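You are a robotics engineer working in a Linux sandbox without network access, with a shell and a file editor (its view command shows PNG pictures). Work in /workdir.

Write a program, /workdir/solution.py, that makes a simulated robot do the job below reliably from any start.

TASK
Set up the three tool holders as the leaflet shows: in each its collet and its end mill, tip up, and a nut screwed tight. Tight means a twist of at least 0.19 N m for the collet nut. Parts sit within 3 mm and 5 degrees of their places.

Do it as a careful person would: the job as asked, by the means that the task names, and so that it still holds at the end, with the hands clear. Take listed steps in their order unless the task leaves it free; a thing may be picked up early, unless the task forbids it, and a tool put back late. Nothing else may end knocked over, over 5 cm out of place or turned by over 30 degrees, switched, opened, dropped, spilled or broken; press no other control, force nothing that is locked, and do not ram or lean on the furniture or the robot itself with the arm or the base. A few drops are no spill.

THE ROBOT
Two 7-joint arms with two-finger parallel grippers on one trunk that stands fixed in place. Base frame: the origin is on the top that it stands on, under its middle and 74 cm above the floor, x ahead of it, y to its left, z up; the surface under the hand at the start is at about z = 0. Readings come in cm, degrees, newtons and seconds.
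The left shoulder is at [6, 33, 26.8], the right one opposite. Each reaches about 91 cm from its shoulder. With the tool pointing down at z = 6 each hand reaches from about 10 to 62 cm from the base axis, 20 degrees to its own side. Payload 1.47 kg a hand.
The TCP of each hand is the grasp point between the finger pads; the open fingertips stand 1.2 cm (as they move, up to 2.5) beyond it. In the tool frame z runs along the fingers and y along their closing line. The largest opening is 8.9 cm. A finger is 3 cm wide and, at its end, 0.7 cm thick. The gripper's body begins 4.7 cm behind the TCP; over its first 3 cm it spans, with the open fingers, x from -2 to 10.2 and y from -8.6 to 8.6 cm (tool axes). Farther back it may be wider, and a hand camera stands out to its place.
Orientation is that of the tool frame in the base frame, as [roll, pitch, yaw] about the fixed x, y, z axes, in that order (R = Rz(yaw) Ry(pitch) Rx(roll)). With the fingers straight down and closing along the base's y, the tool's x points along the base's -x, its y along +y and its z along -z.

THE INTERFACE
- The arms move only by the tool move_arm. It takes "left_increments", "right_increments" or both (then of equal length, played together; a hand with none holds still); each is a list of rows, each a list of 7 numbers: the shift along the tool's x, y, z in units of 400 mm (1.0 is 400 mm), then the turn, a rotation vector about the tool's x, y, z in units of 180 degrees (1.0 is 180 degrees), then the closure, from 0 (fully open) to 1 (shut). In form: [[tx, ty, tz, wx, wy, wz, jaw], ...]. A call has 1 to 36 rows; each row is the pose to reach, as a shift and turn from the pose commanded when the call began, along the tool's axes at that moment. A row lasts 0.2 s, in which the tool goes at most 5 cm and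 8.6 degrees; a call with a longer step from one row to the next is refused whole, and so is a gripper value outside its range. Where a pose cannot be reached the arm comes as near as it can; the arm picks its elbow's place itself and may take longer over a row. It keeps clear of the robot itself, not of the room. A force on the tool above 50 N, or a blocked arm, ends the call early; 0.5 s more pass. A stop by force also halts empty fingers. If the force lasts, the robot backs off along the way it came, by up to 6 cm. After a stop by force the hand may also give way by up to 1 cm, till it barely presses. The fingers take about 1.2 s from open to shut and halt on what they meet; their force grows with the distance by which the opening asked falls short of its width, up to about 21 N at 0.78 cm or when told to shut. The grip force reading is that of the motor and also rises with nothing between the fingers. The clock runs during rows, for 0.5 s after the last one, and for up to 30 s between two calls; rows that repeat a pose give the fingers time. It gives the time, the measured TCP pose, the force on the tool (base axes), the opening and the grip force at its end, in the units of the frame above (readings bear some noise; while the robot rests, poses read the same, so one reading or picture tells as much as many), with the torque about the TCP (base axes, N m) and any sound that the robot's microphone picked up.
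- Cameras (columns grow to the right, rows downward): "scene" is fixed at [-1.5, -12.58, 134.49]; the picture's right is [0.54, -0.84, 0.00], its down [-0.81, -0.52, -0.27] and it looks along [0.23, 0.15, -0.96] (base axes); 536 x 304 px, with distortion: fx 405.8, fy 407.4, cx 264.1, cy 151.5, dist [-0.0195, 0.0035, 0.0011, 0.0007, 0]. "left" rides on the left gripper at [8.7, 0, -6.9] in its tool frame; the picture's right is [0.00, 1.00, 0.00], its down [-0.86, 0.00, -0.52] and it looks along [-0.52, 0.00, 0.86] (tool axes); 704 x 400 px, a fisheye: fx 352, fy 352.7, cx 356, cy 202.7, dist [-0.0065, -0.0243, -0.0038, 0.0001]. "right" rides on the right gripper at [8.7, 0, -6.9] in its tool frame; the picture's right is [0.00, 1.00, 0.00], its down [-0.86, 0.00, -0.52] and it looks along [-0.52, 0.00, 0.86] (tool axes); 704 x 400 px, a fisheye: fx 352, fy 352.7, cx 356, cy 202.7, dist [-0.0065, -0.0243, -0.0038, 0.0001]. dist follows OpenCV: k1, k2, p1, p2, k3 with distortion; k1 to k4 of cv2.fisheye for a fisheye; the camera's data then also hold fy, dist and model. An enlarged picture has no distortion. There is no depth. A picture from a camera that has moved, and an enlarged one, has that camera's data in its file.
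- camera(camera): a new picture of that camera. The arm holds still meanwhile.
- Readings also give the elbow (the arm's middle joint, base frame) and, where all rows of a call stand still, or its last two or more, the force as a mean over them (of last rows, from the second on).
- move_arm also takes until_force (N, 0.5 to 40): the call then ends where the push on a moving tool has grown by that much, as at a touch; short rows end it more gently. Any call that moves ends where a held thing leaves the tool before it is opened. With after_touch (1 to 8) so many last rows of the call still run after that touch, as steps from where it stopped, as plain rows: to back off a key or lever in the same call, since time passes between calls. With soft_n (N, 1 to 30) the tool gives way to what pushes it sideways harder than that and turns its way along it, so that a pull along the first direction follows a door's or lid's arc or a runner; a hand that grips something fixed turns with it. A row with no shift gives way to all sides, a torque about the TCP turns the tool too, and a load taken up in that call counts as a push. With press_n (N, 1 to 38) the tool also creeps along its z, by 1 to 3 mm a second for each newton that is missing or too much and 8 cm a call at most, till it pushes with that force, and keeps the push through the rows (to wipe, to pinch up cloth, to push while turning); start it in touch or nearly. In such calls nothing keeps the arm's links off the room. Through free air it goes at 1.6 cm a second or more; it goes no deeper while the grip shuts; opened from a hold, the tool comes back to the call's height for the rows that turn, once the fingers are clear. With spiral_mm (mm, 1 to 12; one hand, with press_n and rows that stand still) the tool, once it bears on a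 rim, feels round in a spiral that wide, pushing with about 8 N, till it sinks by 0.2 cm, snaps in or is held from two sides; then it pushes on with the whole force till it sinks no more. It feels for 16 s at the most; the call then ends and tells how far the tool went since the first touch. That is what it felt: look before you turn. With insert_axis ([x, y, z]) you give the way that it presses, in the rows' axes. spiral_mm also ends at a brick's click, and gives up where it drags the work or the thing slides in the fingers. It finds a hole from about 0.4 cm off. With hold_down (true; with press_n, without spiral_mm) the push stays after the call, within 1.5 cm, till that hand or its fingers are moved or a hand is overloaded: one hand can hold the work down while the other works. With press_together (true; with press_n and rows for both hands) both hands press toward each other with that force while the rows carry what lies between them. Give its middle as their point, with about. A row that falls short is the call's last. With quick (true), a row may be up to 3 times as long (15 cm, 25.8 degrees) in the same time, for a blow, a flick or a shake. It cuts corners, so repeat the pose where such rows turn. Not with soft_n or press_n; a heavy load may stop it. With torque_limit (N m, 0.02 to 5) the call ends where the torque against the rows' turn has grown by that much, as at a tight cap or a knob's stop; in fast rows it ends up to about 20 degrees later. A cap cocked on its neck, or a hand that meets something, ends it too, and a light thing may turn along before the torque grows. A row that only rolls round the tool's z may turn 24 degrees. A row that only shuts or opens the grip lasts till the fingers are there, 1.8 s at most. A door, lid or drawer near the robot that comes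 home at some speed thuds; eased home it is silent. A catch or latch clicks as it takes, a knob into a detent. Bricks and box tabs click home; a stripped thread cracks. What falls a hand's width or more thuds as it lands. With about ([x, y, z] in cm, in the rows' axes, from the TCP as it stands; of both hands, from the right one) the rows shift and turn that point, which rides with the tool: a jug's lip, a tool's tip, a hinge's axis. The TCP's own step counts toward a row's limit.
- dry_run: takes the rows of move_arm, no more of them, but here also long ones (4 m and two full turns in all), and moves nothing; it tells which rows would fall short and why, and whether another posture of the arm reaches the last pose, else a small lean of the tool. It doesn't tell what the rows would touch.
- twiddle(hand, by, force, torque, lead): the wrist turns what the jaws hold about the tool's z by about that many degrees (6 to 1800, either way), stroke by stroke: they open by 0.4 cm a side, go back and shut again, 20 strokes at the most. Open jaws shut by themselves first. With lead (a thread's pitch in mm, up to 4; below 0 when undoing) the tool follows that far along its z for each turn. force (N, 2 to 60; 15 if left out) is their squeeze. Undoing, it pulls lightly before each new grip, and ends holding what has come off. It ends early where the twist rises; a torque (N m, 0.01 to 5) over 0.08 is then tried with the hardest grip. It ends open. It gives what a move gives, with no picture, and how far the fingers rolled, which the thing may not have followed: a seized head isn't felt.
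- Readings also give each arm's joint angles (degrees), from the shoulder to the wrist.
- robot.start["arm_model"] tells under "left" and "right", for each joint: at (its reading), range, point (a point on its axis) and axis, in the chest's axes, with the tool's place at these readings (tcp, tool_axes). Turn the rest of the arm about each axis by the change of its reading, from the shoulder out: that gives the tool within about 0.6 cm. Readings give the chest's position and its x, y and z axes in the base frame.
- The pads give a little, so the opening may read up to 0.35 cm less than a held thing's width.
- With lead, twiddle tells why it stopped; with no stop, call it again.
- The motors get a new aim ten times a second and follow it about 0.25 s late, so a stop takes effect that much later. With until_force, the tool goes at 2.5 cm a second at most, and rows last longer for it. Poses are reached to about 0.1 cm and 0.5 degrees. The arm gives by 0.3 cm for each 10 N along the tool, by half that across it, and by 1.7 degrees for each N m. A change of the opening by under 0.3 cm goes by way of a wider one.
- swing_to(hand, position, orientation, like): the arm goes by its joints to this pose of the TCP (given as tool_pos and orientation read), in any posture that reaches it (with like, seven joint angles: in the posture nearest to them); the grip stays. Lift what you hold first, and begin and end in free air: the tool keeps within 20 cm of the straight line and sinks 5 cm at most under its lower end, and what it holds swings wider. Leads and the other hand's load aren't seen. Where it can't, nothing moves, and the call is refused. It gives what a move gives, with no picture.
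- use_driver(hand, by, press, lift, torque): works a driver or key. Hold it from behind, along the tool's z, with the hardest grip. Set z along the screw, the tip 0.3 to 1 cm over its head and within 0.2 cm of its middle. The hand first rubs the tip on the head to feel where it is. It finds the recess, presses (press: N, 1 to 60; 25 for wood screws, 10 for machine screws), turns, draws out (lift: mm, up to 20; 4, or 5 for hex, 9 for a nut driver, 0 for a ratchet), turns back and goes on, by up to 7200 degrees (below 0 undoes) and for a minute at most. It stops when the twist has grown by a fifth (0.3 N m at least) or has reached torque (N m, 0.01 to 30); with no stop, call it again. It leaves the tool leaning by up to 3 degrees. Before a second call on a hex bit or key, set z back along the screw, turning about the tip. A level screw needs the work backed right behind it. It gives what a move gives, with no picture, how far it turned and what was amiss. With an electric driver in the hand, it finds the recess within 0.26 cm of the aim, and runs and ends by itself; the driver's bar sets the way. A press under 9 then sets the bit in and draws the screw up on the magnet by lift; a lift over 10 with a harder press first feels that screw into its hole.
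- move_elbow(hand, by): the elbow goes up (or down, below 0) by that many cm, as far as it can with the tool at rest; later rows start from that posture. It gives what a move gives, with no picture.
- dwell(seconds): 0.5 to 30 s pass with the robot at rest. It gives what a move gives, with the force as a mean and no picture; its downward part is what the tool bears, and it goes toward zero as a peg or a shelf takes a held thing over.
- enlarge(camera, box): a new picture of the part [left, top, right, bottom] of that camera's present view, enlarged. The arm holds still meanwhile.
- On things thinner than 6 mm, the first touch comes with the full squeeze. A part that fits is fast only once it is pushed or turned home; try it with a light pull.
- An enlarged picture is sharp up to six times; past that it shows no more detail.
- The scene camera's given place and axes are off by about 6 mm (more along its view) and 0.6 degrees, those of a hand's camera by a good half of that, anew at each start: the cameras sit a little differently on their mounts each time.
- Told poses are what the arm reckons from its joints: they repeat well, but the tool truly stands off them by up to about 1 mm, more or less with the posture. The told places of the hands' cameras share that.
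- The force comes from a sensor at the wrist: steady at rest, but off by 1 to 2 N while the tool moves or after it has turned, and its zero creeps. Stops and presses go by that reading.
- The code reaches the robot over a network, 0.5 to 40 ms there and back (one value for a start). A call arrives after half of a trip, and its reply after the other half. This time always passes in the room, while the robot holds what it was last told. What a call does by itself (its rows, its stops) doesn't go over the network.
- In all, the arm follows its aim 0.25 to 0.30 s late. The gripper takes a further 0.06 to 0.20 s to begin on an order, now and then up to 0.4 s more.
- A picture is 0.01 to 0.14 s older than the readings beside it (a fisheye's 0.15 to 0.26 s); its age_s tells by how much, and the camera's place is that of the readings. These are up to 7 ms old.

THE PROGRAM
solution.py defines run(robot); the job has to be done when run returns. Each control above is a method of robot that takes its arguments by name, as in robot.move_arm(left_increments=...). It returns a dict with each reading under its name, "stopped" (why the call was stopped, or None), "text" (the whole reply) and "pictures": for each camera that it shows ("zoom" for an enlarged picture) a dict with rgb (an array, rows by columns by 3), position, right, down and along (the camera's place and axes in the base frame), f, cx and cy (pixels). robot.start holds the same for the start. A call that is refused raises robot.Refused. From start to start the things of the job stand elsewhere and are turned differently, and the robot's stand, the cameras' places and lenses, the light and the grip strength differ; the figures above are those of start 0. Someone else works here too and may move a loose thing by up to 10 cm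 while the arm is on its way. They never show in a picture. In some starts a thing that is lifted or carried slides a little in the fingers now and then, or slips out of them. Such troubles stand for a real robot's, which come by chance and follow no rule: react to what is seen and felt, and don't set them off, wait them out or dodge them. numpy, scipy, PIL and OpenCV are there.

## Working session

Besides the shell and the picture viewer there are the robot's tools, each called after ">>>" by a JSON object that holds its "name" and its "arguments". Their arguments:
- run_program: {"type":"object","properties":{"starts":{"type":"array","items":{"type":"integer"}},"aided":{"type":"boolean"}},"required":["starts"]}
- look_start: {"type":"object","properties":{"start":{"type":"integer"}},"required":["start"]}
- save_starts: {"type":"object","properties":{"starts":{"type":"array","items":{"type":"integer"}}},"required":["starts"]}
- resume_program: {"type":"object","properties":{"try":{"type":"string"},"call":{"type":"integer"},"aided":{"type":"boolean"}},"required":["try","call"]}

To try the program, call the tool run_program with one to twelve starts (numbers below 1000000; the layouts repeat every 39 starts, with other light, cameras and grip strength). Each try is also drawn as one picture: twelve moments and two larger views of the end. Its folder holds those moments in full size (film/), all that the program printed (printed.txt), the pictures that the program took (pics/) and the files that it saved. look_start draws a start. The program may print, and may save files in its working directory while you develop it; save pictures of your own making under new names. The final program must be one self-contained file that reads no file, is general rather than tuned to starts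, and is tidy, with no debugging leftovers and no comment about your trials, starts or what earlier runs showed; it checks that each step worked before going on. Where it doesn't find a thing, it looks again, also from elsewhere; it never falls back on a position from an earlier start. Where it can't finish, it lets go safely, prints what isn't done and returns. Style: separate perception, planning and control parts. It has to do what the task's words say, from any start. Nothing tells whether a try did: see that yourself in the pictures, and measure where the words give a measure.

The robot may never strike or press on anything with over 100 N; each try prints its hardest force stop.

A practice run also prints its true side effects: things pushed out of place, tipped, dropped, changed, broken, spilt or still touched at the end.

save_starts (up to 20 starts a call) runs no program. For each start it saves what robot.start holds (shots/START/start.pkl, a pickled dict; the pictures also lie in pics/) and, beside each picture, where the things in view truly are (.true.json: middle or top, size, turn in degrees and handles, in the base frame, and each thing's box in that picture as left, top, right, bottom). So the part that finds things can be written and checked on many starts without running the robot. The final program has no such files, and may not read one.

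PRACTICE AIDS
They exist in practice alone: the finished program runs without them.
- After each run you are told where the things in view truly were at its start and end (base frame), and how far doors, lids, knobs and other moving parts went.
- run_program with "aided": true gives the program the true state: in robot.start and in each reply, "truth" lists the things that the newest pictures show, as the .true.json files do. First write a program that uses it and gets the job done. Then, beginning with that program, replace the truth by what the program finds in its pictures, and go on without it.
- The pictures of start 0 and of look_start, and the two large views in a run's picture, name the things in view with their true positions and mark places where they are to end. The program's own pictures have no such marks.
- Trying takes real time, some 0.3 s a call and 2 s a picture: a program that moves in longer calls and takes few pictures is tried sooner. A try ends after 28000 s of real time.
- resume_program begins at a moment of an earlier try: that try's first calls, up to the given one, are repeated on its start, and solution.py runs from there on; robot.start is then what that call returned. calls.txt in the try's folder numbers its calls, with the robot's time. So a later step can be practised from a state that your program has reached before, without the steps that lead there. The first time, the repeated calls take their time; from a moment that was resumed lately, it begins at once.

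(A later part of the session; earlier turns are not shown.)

```bash
cd /workdir && cat src/f_arm.py src/g_plan.py
```

```text
# ======================================================================================
# Planning: the arms and what they must keep clear of
# ======================================================================================

def hand_points(width):
    """Points on the outside of the gripper and its camera, in the tool frame."""
    tip, half, points = fingertip(width), width / 2, []
    for side in (-1, 1):
        points += [(x, side * (half + y), tip - z)
                   for x in (-1.6, -0.5, 0.5, 1.6) for y in (0, 0.7) for z in (0, 1.3, 2.6, 4)]
        points += [(x, side * (half + 1.35), tip - z) for x in (-0.9, 0.9) for z in (0.7, 2, 3.3)]
        points += [(x, side * (half + y), tip - z) for x in (-1.3, 0, 1.3) for y, z in ((2.1, 4.2), (3.4, 5.4))]
        points += [(0, side * min(8.6, half + 5), z) for z in (-4.5, -6.5)]
        points += [(x * k, side * y, z) for x, z in ((2.3, -4.7), (3.0, -8), (3.5, -11), (3.8, -15))
                   for k, y in ((-1, 1.7), (-0.9, 5), (0, 5.3), (0.9, 5), (1, 1.7))]
        points += [(x, side * 1.4, z) for x, z in ((9.0, -6.0), (10, -7.3), (10.9, -8.6), (7.1, -7.2), (8.9, -9.9),
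                                                   (5.3, -9.6))]
        points += [(x, side * 2.0, z) for x, z in ((-5.8, -7.4), (-3.8, -7.4), (-5.8, -12))]
    return np.array(points)


def segment_distance(points, a, b):
    """Distance from points (n, m, 3) to the segments a-b, each (3) or (n, 3)."""
    a, along = np.atleast_2d(a)[:, None], np.atleast_2d(b - a)[:, None]
    share = np.clip(((points - a) * along).sum(-1) / (along ** 2).sum(-1), 0, 1)
    return np.linalg.norm(points - a - share[..., None] * along, axis=-1)


MAST = [(np.array([5.5, 0, 9.5]), np.array([-8.0, 0, 9.5]), 3.2),
        (np.array([-1.0, 0, 0]), np.array([-1.0, 0, 4.0]), 5.0),
        (np.array([-1.5, 0, 11.0]), np.array([-16.5, 0, 74.0]), 3.0)]
SHELF_FRONT, SHELF_UNDERSIDE = 27.0, 66.0


class Room:
    """Everything that one arm must keep clear of, other than the bench top."""

    def __init__(self, solids, backdrop, capsules):
        self.solids, self.backdrop, self.capsules = list(solids), backdrop, list(capsules) + MAST

    def distance(self, points):
        """Distance from points (n, m, 3) to the nearest obstacle; far ones are left out."""
        nearest = np.maximum(SHELF_FRONT - points[..., 0], SHELF_UNDERSIDE - points[..., 2])
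        nearest = np.minimum(nearest, self.backdrop.distance(points))
        low, high = points.min((0, 1)), points.max((0, 1))
        for solid in self.solids:
            reach = math.hypot(*solid.half) + solid.radius + 8.0
            if low[2] < solid.top + 8 and ((low - reach < solid.centre) & (solid.centre < high + reach))[:2].all():
                nearest = np.minimum(nearest, solid.distance(points))
        for a, b, radius in self.capsules:
            if ((low - radius - 8 < np.maximum(a, b)) & (np.minimum(a, b) < high + radius + 8)).all():
                nearest = np.minimum(nearest, segment_distance(points, a, b) - radius)
        return nearest

    def clearance(self, p, R, points):
        """Least clearance of tool-frame points at each pose. The bench top is well known, so it counts less."""
        placed = points @ R.transpose(0, 2, 1) + p[:, None]
        return np.minimum(self.distance(placed), 4 * placed[..., 2]).min(1)


class Arm:
    """Kinematics and bulk of one arm; joint angles come in radians, as rows of arrays (n, 7)."""

    EASY = np.radians([0, -10, 0, 130, 0, 70, 0])

    def __init__(self, start, side):
        model = start["arm_model"][side]
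        chest = Pose(np.array(start["chest position"], float), np.array(start["chest axes"], float).T)
        self.zero, self.limits = np.radians(model["at"]), np.radians(model["range"])
        self.points, self.axes = chest.apply(model["point"]), unit(np.array(model["axis"]) @ chest.R.T)
        self.tool = chest * Pose(np.array(model["tcp"]), rotation(np.array(model["tool_axes"]).T))
        self.shoulder = self.points[0]

    def forward(self, q):
        """Tool positions and rotations, and each joint's point and axis."""
        q = np.atleast_2d(q)
        R, t, points, axes = np.broadcast_to(np.eye(3), (len(q), 3, 3)), np.zeros((len(q), 3)), [], []
        for i in range(7):
            points.append(R @ self.points[i] + t)
            axes.append(R @ self.axes[i])
            cross, angle = np.cross(np.eye(3), self.axes[i]), (q[:, i] - self.zero[i])[:, None, None]
            R = R @ (np.eye(3) + np.sin(angle) * cross + (1 - np.cos(angle)) * (cross @ cross))
            t = points[-1] - R @ self.points[i]
        return R @ self.tool.p + t, R @ self.tool.R, np.stack(points, 1), np.stack(axes, 1)

    def pose(self, q):
        p, R, _, _ = self.forward(q)
        return Pose(p[0], R[0])

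    def solve(self, p, R, q, steps, keep_in_range=False):
        """Least-motion steps from q toward tool poses, as the robot takes them. Returns q and what is missing."""
        q = np.array(np.atleast_2d(q))
        for _ in range(steps):
            now, turned, points, axes = self.forward(q)
            miss = np.c_[(p - now) / 30, Rotation.from_matrix(R @ turned.transpose(0, 2, 1)).as_rotvec()]
            slopes = np.concatenate([np.cross(axes, now[:, None] - points) / 30, axes], 2)
            normal = slopes.transpose(0, 2, 1) @ slopes + 1e-4 * np.eye(6)
            change = (slopes @ np.linalg.solve(normal, miss[..., None]))[..., 0]
            q += change * np.minimum(1, 0.4 / (np.abs(change).max(1, keepdims=True) + 1e-9))
            if keep_in_range:
                q[:, 6] = (q[:, 6] + math.pi) % (2 * math.pi) - math.pi
                q = np.clip(q, *self.limits.T)
        return q, 30 * np.linalg.norm(miss, axis=1)

    def postures(self, p, R):
        """Postures that reach the tool poses, with the elbow swung various ways; and the pose that each is for."""
        wrist = p - 25 * R[..., 2] - self.shoulder
        facing = np.sign(self.axes[0, 2]) * np.arctan2(wrist[:, 1], wrist[:, 0])
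        swivels = np.radians([0, 35, -35, 70, -70])
        which = np.repeat(np.arange(len(p)), len(swivels))
        q = np.tile(self.EASY, (len(which), 1))
        q[:, 2] = -np.tile(swivels, len(p))
        q[:, 0], q[:, 1] = facing[which] - q[:, 2], q[:, 1] - np.abs(q[:, 2]) / 4
        _, turned, _, axes = self.forward(q)
        left = (R[which] @ turned.transpose(0, 2, 1))
        q[:, 6] = (Rotation.from_matrix(left).as_rotvec() * axes[:, 6]).sum(1)
        q, miss = self.solve(p[which], R[which], q, 18, keep_in_range=True)
        return q[miss < 0.03], which[miss < 0.03]

    def slack(self, q):
        """Degrees left to the nearest joint limit."""
        return np.degrees(np.minimum(q - self.limits[:, 0], self.limits[:, 1] - q).min(-1))

    def strain(self, q):
        """How awkward each posture is."""
        return ((q - self.EASY) ** 2 * [0.1, 0.2, 0.4, 0.1, 0.4, 0.2, 0.03]).sum(-1) + 4 / (np.abs(self.slack(q)) + 1)

    def capsules(self, q):
        """Column, shoulder, upper arm, forearm, wrist, knuckle and hand, as (one end, other end, radius)."""
        p, R, points, axes = self.forward(q)
        foot, knuckle = points[:, 0] * [1, 1, 0], p - 24.7 * R[..., 2]
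        return [(foot, points[:, 0], 5.3), (points[:, 1] - 6 * axes[:, 1], points[:, 1] + 6 * axes[:, 1], 5.0),
                (points[:, 1], points[:, 3], 6.5), (points[:, 3], points[:, 4], 6.0),
                (points[:, 5] - 4 * axes[:, 5], points[:, 5] + 4 * axes[:, 5], 4.8),
                (knuckle, p - 15 * R[..., 2], 4.3), (p - 15 * R[..., 2], p - 4 * R[..., 2], 10.5)]

    def bulk(self, q):
        """The capsules of one posture."""
        return [(a[0], b[0], radius) for a, b, radius in self.capsules(q)]

    def clearance(self, q, room, tool_points):
        """Least clearance of the links from the room, and of the hand and wrist from the arm's own root."""
        p, R, _, _ = self.forward(q)
        capsules, least = self.capsules(q), np.full(len(p), np.inf)
        hand = tool_points @ R.transpose(0, 2, 1) + p[:, None]
        bodies = [(a[:, None] + (b - a)[:, None] * np.linspace(0, 1, count)[:, None], radius)
                  for (a, b, radius), count in zip(capsules[2:6], (5, 7, 3, 4))]
        for points, radius in bodies:
            least = np.minimum(least, np.minimum(room.distance(points), points[..., 2]).min(1) - radius)
        for points, radius in bodies[2:] + [(hand, 0.0)]:
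            for a, b, thickness in capsules[:3]:
                least = np.minimum(least, segment_distance(points, a, b).min(1) - thickness - radius)
        return least


class Pathfinder:
    """Finds postures and ways for one arm in a room, with the hand and its load given as tool-frame points."""

    def __init__(self, arm, room, bulk):
        self.arm, self.room, self.bulk = arm, room, bulk

    def clearance(self, q):
        p, R, _, _ = self.arm.forward(q)
        return np.minimum(self.room.clearance(p, R, self.bulk), self.arm.clearance(q, self.room, self.bulk))

    def posture(self, poses):
        """The easiest clear posture for any of the poses, which come in order of preference; or None."""
        q, which = self.arm.postures(*stacked(poses))
        if not len(q):
            return None
        clearance = self.clearance(q)
        cost = self.arm.strain(q) + 0.05 * which + 1 / np.clip(clearance, 0.1, 4)
        cost[(clearance < 0.8) | (self.arm.slack(q) < 3)] = np.inf
        return q[cost.argmin()] if np.isfinite(cost.min()) else None

    def is_clear(self, a, b, margins):
        """Whether the joints can go straight from a to b. Near its ends the way may be as tight as they are."""
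        share = np.linspace(0, 1, int(np.degrees(np.abs(b - a).max()) / 3) + 4)
        q = a + share[:, None] * (b - a)
        p = self.arm.forward(q)[0]
        needed = np.minimum(2.0, np.minimum(margins[0] + 0.1 * np.linalg.norm(p - p[0], axis=1),
                                            margins[1] + 0.1 * np.linalg.norm(p - p[-1], axis=1)) - 0.4)
        sag = min(p[0, 2], p[-1, 2]) - p[:, 2].min()
        stray = segment_distance(p[None], p[0], p[-1] + 1e-6).max()
        return sag < 3.5 and stray < 15 and bool((self.clearance(q) > needed).all())

    def route(self, start, goal):
        """Postures to swing through, one after the other, from start to goal; or None."""
        margins = self.clearance(np.array([start, goal]))
        if self.is_clear(start, goal, margins):
            return [goal]
        chance = np.random.default_rng(0)
        share = chance.uniform(-0.1, 1.1, (500, 1)) + chance.normal(0, 0.25, (500, 7))
        stops = start + share * (goal - start) + chance.normal(0, 0.25, (500, 7)) * chance.uniform(0, 1.5, (500, 1))
        stops = stops[self.arm.slack(stops) > 5]
        stops = stops[self.clearance(stops) > 2.0]
        stops = stops[np.argsort(np.linalg.norm(stops - start, axis=1) + np.linalg.norm(stops - goal, axis=1))][:60]
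        first, last = [], []
        for stop in stops:
            out, home = self.is_clear(start, stop, (margins[0], 9)), self.is_clear(stop, goal, (9, margins[1]))
            if out and home:
                return [stop, goal]
            first += [stop] * out
            last += [stop] * home
        for a, b in itertools.product(first[:8], last[:8]):
            if self.is_clear(a, b, (9, 9)):
                return [a, b, goal]
        return None


# ======================================================================================
# Planning: how to hold a part, and how to come at a place with it
# ======================================================================================

TILTS = (0, 10, -10, 20, -20, 30, -30, 45, -45, 60, -60, 75, -75, -90)
FREE_LENGTHS = {"collet": (2.2, 1.7), "end mill": (4.7, 3.4), "nut": (0.75, 0.4)}
LOOSE_FREE_LENGTHS = {"collet": (1.0, 0.45), "end mill": (3.4, 2.2), "nut": (0.4, 0.15, -0.7)}
LOOK_HEIGHT = 6.0


@dataclass(frozen=True)
class Grip:
    """A way to hold a part: its pose in the tool frame, and the opening for coming and going."""
    held: Pose
    opening: float
    cost: float


@dataclass(frozen=True)
class Visit:
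    """The tool's pose at a place of work, and the posture from which it comes straight down to it."""
    work: Pose
    q: np.ndarray
    cost: float


@dataclass(frozen=True)
class Move:
    """How an arm gets a part from where it is into its holder or, if a place is given, to that place on the way."""
    arm: Arm
    part: Part
    grip: Grip
    pick: Visit
    put: Visit
    place: Pose
    cost: float


def free_length(kind, held):
    """How far a held part's foot stands out beyond the fingers."""
    tip = fingertip(2 * kind.shape.radius)
    return held.inverse().apply([[x, 0, z] for x in (-1.6, 1.6) for z in (tip, tip - 4)])[:, 2].min()


def centred(held):
    """The pose that a part takes once the fingers have shut on it: midway between the pads and flat against them."""
    return carried(held, held, Pose.along(held.p * [1, 0, 1], held.axis * [1, 0, 1]))


def release_height(kind, held):
    """How far above the block a part's foot is let go: where it comes to rest, unless the fingers cannot follow."""
    return NUT_ON_THREAD if kind is NUT else max(kind.seat, kind.mouth - free_length(kind, held) + 0.25)


def grips(kind, free_lengths, before, after, most_tilt=90):
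    """The sound ways to hold a part that leans by these angles before and after, the best first.

    The tool may be tilted against the part about its closing line.
    """
    width, found = 2 * kind.shape.radius, []
    tip, barrel = fingertip(width), np.arange(*kind.barrel, 0.05)[:, None] * UP
    for tilt, (rank, free) in itertools.product([t for t in TILTS if abs(t) <= most_tilt], enumerate(free_lengths)):
        R, lean = pointing_down(0, tilt), math.sin(math.radians(tilt))
        off_upright = np.abs(np.minimum([before, after], 180 - np.array([before, after])) - abs(tilt))
        for aside in (0.0, 0.6, -0.6) if abs(tilt) < 25 else np.sign(tilt) * np.array([-0.8, -0.4, 0.0, 0.3, 0.7, 1.1]):
            held = Pose(np.array([aside, 0, free + 1.6 * abs(lean)]) - tip * R[:, 2], R).inverse()
            x, _, z = held.apply(barrel).T
            inside = np.minimum(1.5 - np.abs(x), np.minimum(tip - z, z - tip + 3.5))
            touch = 0.05 * (inside > 0.05).sum()
            if touch >= 0.75 and inside.max() > 0.3:
                cost = (off_upright / 50 + (off_upright / 70) ** 2).sum() + 0.7 * rank + max(0.0, 1.3 - touch) + max(0.0, 0.8 - inside.max()) \
                    + 0.5 * abs(aside) * (abs(tilt) < 25)
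                found += [Grip(held, width + 1.6, cost), Grip(held, width + 0.8, cost + 0.8)]
    return sorted(found, key=lambda grip: grip.cost)


def load_points(kind, held):
    """Points on the outside of the hand and of the part that it holds."""
    shape = kind.shape
    part = np.concatenate([circle(shape.radius, z, 8) for z in np.linspace(0, shape.height, 4)])
    return np.concatenate([hand_points(2 * shape.radius), held.apply(part)])


def plan_visit(arm, room, kind, grip, place, rise, in_front=(), tried=()):
    """The best way to bring the hand down on a part that is, or is to be, at the place; or None.

    The tool rises from there by the two lengths in rise, the needed and the wanted one. It keeps away from the
    tool poses that were tried.
    """
    frame = Pose.along(place.p, place.axis)
    tools = [frame * Pose.level(np.zeros(3), spin) * grip.held.inverse() for spin in range(0, 360, 15)]
    p, R = stacked(tools)
    bulk = np.concatenate([hand_points(grip.opening), hand_points(2 * kind.shape.radius)])
    room_left = room.clearance(p, R, bulk)
    usable = np.flatnonzero((room_left > 0.3) & (np.abs(R[:, 2, 1]) < 0.35) & (R[:, 2, 2] < 0.1))
    if not len(usable):
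        return None
    cost = 0.5 / np.clip(room_left, 0.1, 2.5) + 2 * np.abs(R[:, 2, 1]) + (1 + R[:, 2, 2])
    for k in usable:
        eye, rim = (tools[k] * CAMERA_MOUNT).p + LOOK_HEIGHT * UP, place.apply(circle(kind.shape.radius, 1.5, 8))
        cost[k] += 2 * sum(body.hides(at.inverse().apply(rim), at.inverse().apply(eye)).mean() for body, at in in_front)
        changes = [tools[k].change_to(other) for other in tried]
        cost[k] += 2 * sum(np.linalg.norm(change[:3]) < 3 and np.linalg.norm(change[3:]) < 0.5 for change in changes)
    q, which = arm.postures(p[usable], R[usable])
    which = usable[which]
    cost, worst, best = cost[which], np.zeros(len(q)), None
    for height in np.linspace(0, rise[1], math.ceil(rise[1] / 2.5) + 1):
        if not len(q):
            break
        q, miss = arm.solve(p[which] + height * UP, R[which], q, 3)
        clearance = arm.clearance(q, room, bulk)
        sound = (miss < 0.05) & (arm.slack(q) > 2.5) & (clearance > 0.4)
        if height:
            sound &= room.clearance(p[which] + height * UP, R[which], bulk) > 0.3
        worst = np.maximum(worst, arm.strain(q) + 1 / np.clip(clearance, 0.1, 4))
        q, which, cost, worst = q[sound], which[sound], cost[sound], worst[sound]
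        if len(q) and height >= rise[0]:
            total = cost + worst + 0.08 * (rise[1] - height)
            if best is None or total.min() < best.cost:
                best = Visit(tools[which[total.argmin()]], q[total.argmin()], float(total.min()))
    return best


def free_places(bench, room, shoulder, near):
    """Places on bare bench with room all round, where a hand can come straight down; the nearest first."""
    bare = cv2.erode(bench.bare.astype(np.uint8), disc(6)) > 0
    points = PLAN[::6, ::6][bare[::6, ::6]]
    reach = np.linalg.norm((points - shoulder)[:, :2], axis=1)
    points = points[(reach > 22) & (reach < 52) & (points[:, 0] > 10)]
    if len(points):
        space = np.minimum(room.distance(points[None])[0] - 1, room.distance(points[None] + 8 * UP)[0] - 4)
        cost = np.linalg.norm(points - near, axis=1) / 10 + 6 / np.clip(space, 0.1, 6)
        points = points[np.argsort(cost)][space[np.argsort(cost)] > 2.5]
    places = []
    for point in points:
        if len(places) < 3 and all(np.linalg.norm(point - other) > 6 for other in places):
            places.append(point)
    return places


class MovePlanner:
    """Plans how one arm brings one part toward the holder of a size. Tool poses that were tried are avoided."""

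    def __init__(self, bench, arm, capsules, part, size, tried):
        self.bench, self.arm, self.part, self.kind, self.size, self.tried = bench, arm, part, part.kind, size, tried
        self.at_part = Room(bench.solids(part), bench.backdrop, capsules)
        self.at_holder = Room(bench.solids(part, size), bench.backdrop, capsules)
        self.top = max(bench.stack_top(size) for size in SIZES) + 2.0

    def pick(self, grip):
        rise = max(self.top - self.part.pose.p[2], LOOK_HEIGHT + 2)
        return plan_visit(self.arm, self.at_part, self.kind, grip, self.part.pose, (LOOK_HEIGHT + 1, rise),
                          [(BLOCK, self.bench.block)], self.tried)

    def put(self, grip, place=None):
        if place:
            return plan_visit(self.arm, self.at_part, self.kind, grip, place, (LOOK_HEIGHT, self.top))
        place = self.bench.holders[self.size].shifted(release_height(self.kind, grip.held) * UP)
        rise = self.bench.stack_top(self.size) + 1.5 - place.p[2], self.top + 1.0 - place.p[2]
        return plan_visit(self.arm, self.at_holder, self.kind, grip, place, rise, tried=self.tried)

    def transfer(self, options, places, bound):
        """The best move with one of the grips to the first of the places that it suits, if it costs less than bound."""
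        best = None
        for grip in options:
            if grip.cost + 1.8 > bound:
                break
            pick = self.pick(grip)
            for place in places if pick and grip.cost + pick.cost + 0.8 < bound else ():
                put = self.put(grip, place)
                if put and grip.cost + pick.cost + put.cost < bound:
                    best = Move(self.arm, self.part, grip, pick, put, place, grip.cost + pick.cost + put.cost)
                    bound = best.cost
                    break
        return best

    @cached_property
    def spots(self):
        return free_places(self.bench, self.at_part, self.arm.shoulder, self.part.middle)

    def upright_places(self):
        return [Pose(spot) for spot in self.spots]

    def lying_places(self):
        shape, places = self.kind.shape, []
        for spot, by in itertools.product(self.spots, (90, -90)):
            axis = heading(bearing(spot - self.arm.shoulder) + by)
            places.append(Pose.along(spot + shape.radius * UP - axis * shape.height / 2, axis))
        return places

    def straight(self, bound):
        sort, tilt = self.kind.sort, self.part.pose.tilt
        options = grips(self.kind, FREE_LENGTHS[sort], tilt, 0, 90 if sort == "end mill" else 45)
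        return self.transfer(options, [None], bound) if tilt < 135 else None

    def stand_up(self, bound):
        sort, tilt = self.kind.sort, self.part.pose.tilt
        options = grips(self.kind, LOOSE_FREE_LENGTHS[sort], tilt, 0)
        return self.transfer(options, self.upright_places(), bound) if tilt < 135 and sort != "end mill" else None

    def lay_down(self, bound):
        options = grips(self.kind, LOOSE_FREE_LENGTHS[self.kind.sort], self.part.pose.tilt, 90)
        return self.transfer(options, self.lying_places(), bound)


def best_move(planners):
    """Straight into the holder; or, where that is awkward, first upright or else lying on a free place."""
    def cheapest(way, bound):
        best = None
        for planner in planners:
            best = way(planner, best.cost - 0.3 if best else bound) or best
            if best and best.cost < 3.5:
                break
        return best

    move = cheapest(MovePlanner.straight, 10.0)
    if move is None or move.cost > 6.0:
        move = cheapest(MovePlanner.stand_up, move.cost - 1.5 if move else 9.0) or move
    return move or cheapest(MovePlanner.lay_down, 10.0)


def gaze(x, y, yaw):
    """The tool pose whose camera looks down from high above this point."""
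    R = pointing_down(yaw, -10)
    return Pose(np.array([x, y, 38.0]) - R @ CAMERA_MOUNT.p, R)


def stations(arm):
    """Three ranks of poses to look at the bench from: the usual ones, then those for a closer search."""
    side = np.sign(arm.shoulder[1])
    return ([gaze(30, side * y, side * 90) for y in (-6, 8, 22, 36)],
            [gaze(x, side * y, side * 90) for x, ys in ((18, (16, 4, -8)), (43, (-6, 8, 22, 36))) for y in ys],
            [gaze(x, side * y, -side * 90) for x, ys in ((24, (46, 30, 14)), (40, (14, 30, 46))) for y in ys])
```

```bash
cd /workdir && cat src/h_hand.py src/i_crew.py
```

```text
# ======================================================================================
# Control: one hand
# ======================================================================================

class Trouble(Exception):
    """A step did not work out; the text says what was seen or felt."""


class Stuck(Exception):
    """The job cannot be finished."""


GENTLE = 6.0         # newtons at which a guarded move ends
TIGHT_TORQUE = 0.3   # newton metres, safely above the 0.19 that count as tight


class Hand:
    """Moves one arm, works its fingers and takes pictures with its camera."""

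    def __init__(self, robot, side):
        self.robot, self.side = robot, side
        self.arm = Arm(robot.start, side)
        self.lens = Lens(robot.start["pictures"][side])
        self.mount_error = np.zeros(6)
        self.closure = 1 - robot.start[side + "_gripper_width"] / FULL_OPENING
        self.at_rest = True
        self.kind = self.held = None   # what it holds, and its pose in the tool frame
        self._read(robot.start)

    def _read(self, reply):
        def reading(name):
            return np.array(reply[f"{self.side}_{name}"], float)
        self.pose = Pose(reading("tool_pos"), Rotation.from_euler("xyz", reading("orientation"), True).as_matrix())
        self.q = np.radians(reading("joint angles"))
        self.width, self.force = float(reading("gripper_width")), reading("force")
        self.stopped = reply.get("stopped")
        if not self.stopped and "out of reach" in reply.get("text", ""):
            self.stopped = "the pose is out of reach"

    def _play(self, rows, **guards):
        rows = [[*map(float, row), min(1.0, max(0.0, self.closure))] for row in rows]
        self._read(self.robot.move_arm(**{self.side + "_increments": rows}, **guards))

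    def slide(self, target, step=3.5, rest=0, **guards):
        """Goes straight to the pose by step cm a row. Returns why it stopped short, or None."""
        while True:
            start, change = self.pose, self.pose.change_to(target)
            needed = max(1, math.ceil(np.linalg.norm(change[:3]) / step), math.ceil(np.linalg.norm(change[3:]) / 0.13))
            count = min(needed, 36 - rest)
            shares = [k / needed for k in range(1, count + 1)] + [count / needed] * rest
            self._play([share * np.r_[change[:3] / 40, change[3:] / math.pi] for share in shares], **guards)
            self.at_rest = rest >= 3 and not self.stopped
            if self.stopped:
                return self.stopped
            self.pose = start.nudged(change * shares[-1])
            if count == needed:
                return None

    def swing(self, q):
        """Goes by the joints to this posture. Returns why it did not get there, or None."""
        goal = self.arm.pose(q)
        try:
            self._read(self.robot.swing_to(hand=self.side, position=goal.p.tolist(), like=np.degrees(q).tolist(),
                                           orientation=Rotation.from_matrix(goal.R).as_euler("xyz", True).tolist()))
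        except self.robot.Refused as refusal:
            return str(refusal)
        self.at_rest = False
        return self.stopped

    def set_opening(self, width):
        self.closure, pose = 1 - width / FULL_OPENING, self.pose
        self._play([np.zeros(6)])
        self.pose = pose

    def bulk(self):
        return load_points(self.kind, self.held) if self.kind else hand_points(self.width)

    def grips(self, kind):
        """Whether the fingers stand as they do on such a part."""
        return abs(self.width - 2 * kind.shape.radius + 0.08) < 0.3

    def screw(self, degrees, torque):
        """Turns a nut on along its thread. Returns whether it came to the torque."""
        self._read(self.robot.twiddle(hand=self.side, by=degrees, lead=THREAD_PITCH_MM, torque=torque))
        self.closure, self.at_rest = 1 - self.width / FULL_OPENING, False
        return "torque asked for" in (self.stopped or "")

    def feel_in(self):
        """Feels round in a spiral for the hole under what the hand holds, and pushes it in."""
        self._play([np.zeros(6)] * 3, press_n=8, spiral_mm=4, insert_axis=(-self.pose.R[2]).tolist())
        self.at_rest = False

    def settle(self):
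        """Pictures lag behind the readings, so the arm rests before one is taken."""
        if not self.at_rest:
            self._read(self.robot.dwell(seconds=0.6))
            self.at_rest = True

    def _view(self, picture):
        view = View(picture, self.mount_error, self.width)
        self.pose = view.tool
        return view

    def look(self):
        self.settle()
        return self._view(self.robot.camera(camera=self.side)["pictures"][self.side])

    def _from_camera(self, point):
        return (self.pose * CAMERA_MOUNT).nudged(self.mount_error).inverse().apply(point)

    def faces(self, point):
        """Whether the point is well inside the camera's picture."""
        return self.lens.covers(self.lens.pixels(self._from_camera(point)), 50)

    def zoom(self, point, radius):
        """An enlarged picture of what lies within radius of the point."""
        self.settle()
        local = self._from_camera(point)
        half = np.clip(self.lens.f[0] * math.asin(min(0.9, radius / np.linalg.norm(local))), 30, self.lens.size[1] / 2)
        middle = np.clip(self.lens.pixels(local), half, self.lens.size - half)
        box = [int(round(v)) for v in np.r_[middle - half, middle + half]]
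        return self._view(self.robot.enlarge(camera=self.side, box=box)["pictures"]["zoom"])


# ======================================================================================
# Control: getting about, and looking for things
# ======================================================================================

class Crew:
    """Takes the two hands about the bench. One works while the other waits at its own side."""

    def __init__(self, robot):
        self.hands = [Hand(robot, side) for side in ("left", "right")]
        self.bench = Bench([hand.arm.shoulder * [1, 1, 0] for hand in self.hands])
        empty = Room([], Backdrop(), [])
        self.waiting = {hand: Pathfinder(hand.arm, empty, hand.bulk()).posture([stations(hand.arm)[0][-1]])
                        for hand in self.hands}

    def other(self, hand):
        return self.hands[1 - self.hands.index(hand)]

    def nearest_first(self, point):
        return sorted(self.hands, key=lambda hand: np.linalg.norm(point - hand.arm.shoulder))

    def other_arm(self, hand):
        """The bulk of the other arm where it waits."""
        other = self.other(hand)
        return other.arm.bulk(self.waiting[other])

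    def room(self, hand, *but):
        return Room(self.bench.solids(*but), self.bench.backdrop, self.other_arm(hand))

    def _swing(self, hand, goal):
        other = self.other(hand)
        room = Room(self.bench.solids(), self.bench.backdrop, other.arm.bulk(other.q))
        for _ in range(3):
            route = Pathfinder(hand.arm, room, hand.bulk()).route(hand.q, goal)
            why = next(filter(None, (hand.swing(q) for q in route)), None) if route else "no clear way is found"
            if why is None:
                return
            if hand.kind and not hand.grips(hand.kind):
                break
            hand.slide(hand.pose.shifted(np.clip(32 - hand.pose.p[2], 0, 5) * UP), until_force=GENTLE)
        raise Trouble(f"the {hand.side} hand does not get there: {why}")

    def send_aside(self, hand):
        if np.abs(hand.q - self.waiting[hand]).max() > 0.2:
            self._swing(hand, self.waiting[hand])

    def travel(self, hand, q):
        self.send_aside(self.other(hand))
        self._swing(hand, q)

    def go(self, hand, poses):
        """Takes the hand to the first of the poses that suits it. Returns whether it got there."""
        q = Pathfinder(hand.arm, self.room(hand), hand.bulk()).posture(poses)
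        if q is None:
            return False
        try:
            self.travel(hand, q)
        except Trouble:
            return False
        return True


class Scout:
    """Keeps the knowledge of the bench up to date with the hands' cameras."""

    def __init__(self, crew):
        self.crew, self.bench, self.calibrated = crew, crew.bench, set()

    def survey(self):
        """Looks over the whole bench and finds the block, the holders and the boards anew."""
        bench, wides = self.bench, []
        for rank in range(3):
            for hand in self.crew.hands[::-1]:
                wides += [hand.look() for pose in stations(hand.arm)[rank] if self.crew.go(hand, [pose])]
            block = find_block(wides) if wides else None
            if block:
                bench.block, (bench.collet_board, bench.mill_board) = block, find_boards(wides)
                bench.bare[:] = False
                for wide in wides:
                    bench.note_bare(wide)
                bench.find_backdrop()
                if self.find_holders():
                    return
        raise Trouble("the setting block with its holders is not found")

    def find_holders(self):
        """Measures the holders and tells their sizes by their rings. Returns whether all three were found."""
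        bench = self.bench
        for hand in self.crew.hands:
            side = np.sign(hand.arm.shoulder[1])
            if not self.crew.go(hand, [gaze(bench.block.p[0], bench.block.p[1] - 5 * side, 90 * side)]):
                continue
            holders, misfits = [], []
            for site in bench.block.apply(HOLDER_SITES):
                view = hand.zoom(site + 3 * UP, 6.5)
                pose, score = locate([view], HOLDER, Pose(site), 1.6, 0.1, [])
                if score > FAIR_MATCH * 0.7:
                    holders.append(Pose(pose.p + (view.camera.p - pose.p) * (BLOCK_TOP - pose.p[2]) / (view.camera.p[2] - pose.p[2])))
                    misfits.append(holder_size(view, pose, []))
            if len(holders) == 3:
                sizes = min(itertools.permutations(SIZES), key=lambda sizes: sum(m[s] for m, s in zip(misfits, sizes)))
                bench.holders = dict(zip(sizes, holders))
                bench.block = block_from_holders(holders, bench.block)
                return True
        return False

    def calibrate(self, hand):
        """Finds how a hand's camera sits on its mount, by looking at an empty holder with the hand turned three ways."""
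        side = np.sign(hand.arm.shoulder[1])
        for size in sorted(SIZES, key=lambda size: np.linalg.norm(self.bench.holders[size].p - [30, 10 * side, 0])):
            holder, views, seen = self.bench.holders[size], [], []
            for yaw in side * np.array([150, 45, -60]):
                if self.crew.go(hand, [Pose(holder.at(15.0), pointing_down(yaw + by)) for by in (0, -20, 20)]):
                    view = hand.zoom(holder.at(3), 5.5)
                    pose, score = locate([view], HOLDER, holder, 1.4, 1.0, [])
                    if score > FAIR_MATCH:
                        views.append(view)
                        seen.append(pose)
            if len(views) == 3:
                hand.mount_error, self.bench.holders[size] = calibrate(views, seen)
                return
        raise Trouble(f"the {hand.side} camera cannot be calibrated")

    def review(self, hand, kinds):
        """Takes a wide picture and looks closely at whatever in it is not yet known and may be one of the kinds."""
        bench, wide = self.bench, hand.look()
        bench.note_bare(wide)

        def is_near(point):
            return np.linalg.norm((point - wide.camera.p)[:2]) < 0.62 * (wide.camera.p - point)[2] + 3 \
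                and wide.shows(point[None], [(BLOCK, bench.block)], 25)[0]

        for size in SIZES if bench.mill_board else ():
            site = bench.mill_board.apply(SOCKET_SITES[size])
            if MILLS[size] in kinds and not bench.loose(MILLS[size]) and is_near(site + 3 * UP):
                view = hand.zoom(site + 3 * UP, 5.5)
                part = locate_loose(view, Part(MILLS[size], Pose(site), 0.0, True), 1.5, BOARD_TOP, bench.in_front())
                if part.match > FAIR_MATCH and has_mill(view, size, part.pose.shifted(SOCKET_HEIGHT * UP)):
                    bench.note(part)
                elif part.match > FAIR_MATCH:
                    bench.out_of_socket.add(MILLS[size])
        kinds = [kind for kind in dict.fromkeys(kinds) if kind.sort != "end mill"
                 or (not bench.loose(kind) and (kind in bench.out_of_socket or not bench.mill_board))]
        looked_at = []
        while kinds:
            spots = [(point, floor) for sure, point, floor in bench.spots(wide) if sure > 0.3 and is_near(point)
                     and all(np.linalg.norm(point - other) > 2.0 for other in looked_at)]
            if not spots or len(looked_at) > 6:
                return
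            point, floor = spots[0]
            looked_at.append(point)
            part = recognise(wide, hand.zoom(point, 5.5), point, floor, kinds, bench.in_front())
            if part.match > FAIR_MATCH and stands_out(wide, part.shape, part.pose, np.zeros((1, 3)))[0] > 0.3:
                bench.note(part)

    def search(self, kinds, enough, ranks):
        """Goes from station to station till enough() holds. Returns whether it does."""
        for rank, hand in itertools.product(ranks, self.crew.hands):
            for pose in stations(hand.arm)[rank]:
                if enough():
                    return True
                if self.crew.go(hand, [pose]):
                    self.review(hand, kinds)
        return enough()

    def confirm(self, hand, part, reach):
        """Measures a part afresh from where the hand is, and notes it."""
        bench = self.bench
        bench.forget(part)
        view = hand.zoom(part.middle, max(part.shape.radius, part.shape.height / 2) + reach + 1.0)
        seen = locate_loose(view, part, reach, bench.floor(part.middle), bench.in_front())
        if seen.match < FAIR_MATCH or (seen.in_socket and not has_mill(view, part.kind.size, seen.pose.shifted(SOCKET_HEIGHT * UP))):
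            raise Trouble(f"the {part.kind.name} is not where it was")
        if seen.kind.sort == "collet":
            seen = replace(seen, kind=which_collet([view], seen.pose, bench.in_front()))
        bench.note(seen)
        if seen.kind is not part.kind:
            raise Trouble(f"this is the {seen.kind.name}, not the {part.kind.name}")
        return seen

    def sight_holder(self, hand, size, reach):
        """Measures a holder afresh, past whatever the hand holds, and notes it. Returns the picture."""
        bench = self.bench
        view = hand.zoom(bench.holders[size].at(4), 5.0 + reach)
        in_front = bench.in_front(size) + bench.stack(size)[1:] + ([(hand.kind.shape, view.tool * hand.held)] if hand.kind else [])
        pose, score = locate([view], HOLDER, bench.holders[size], reach, 0.1, in_front)
        if score < FAIR_MATCH:
            raise Trouble(f"the {size} holder is not where it was")
        bench.holders[size] = Pose(pose.p)
        return view
```

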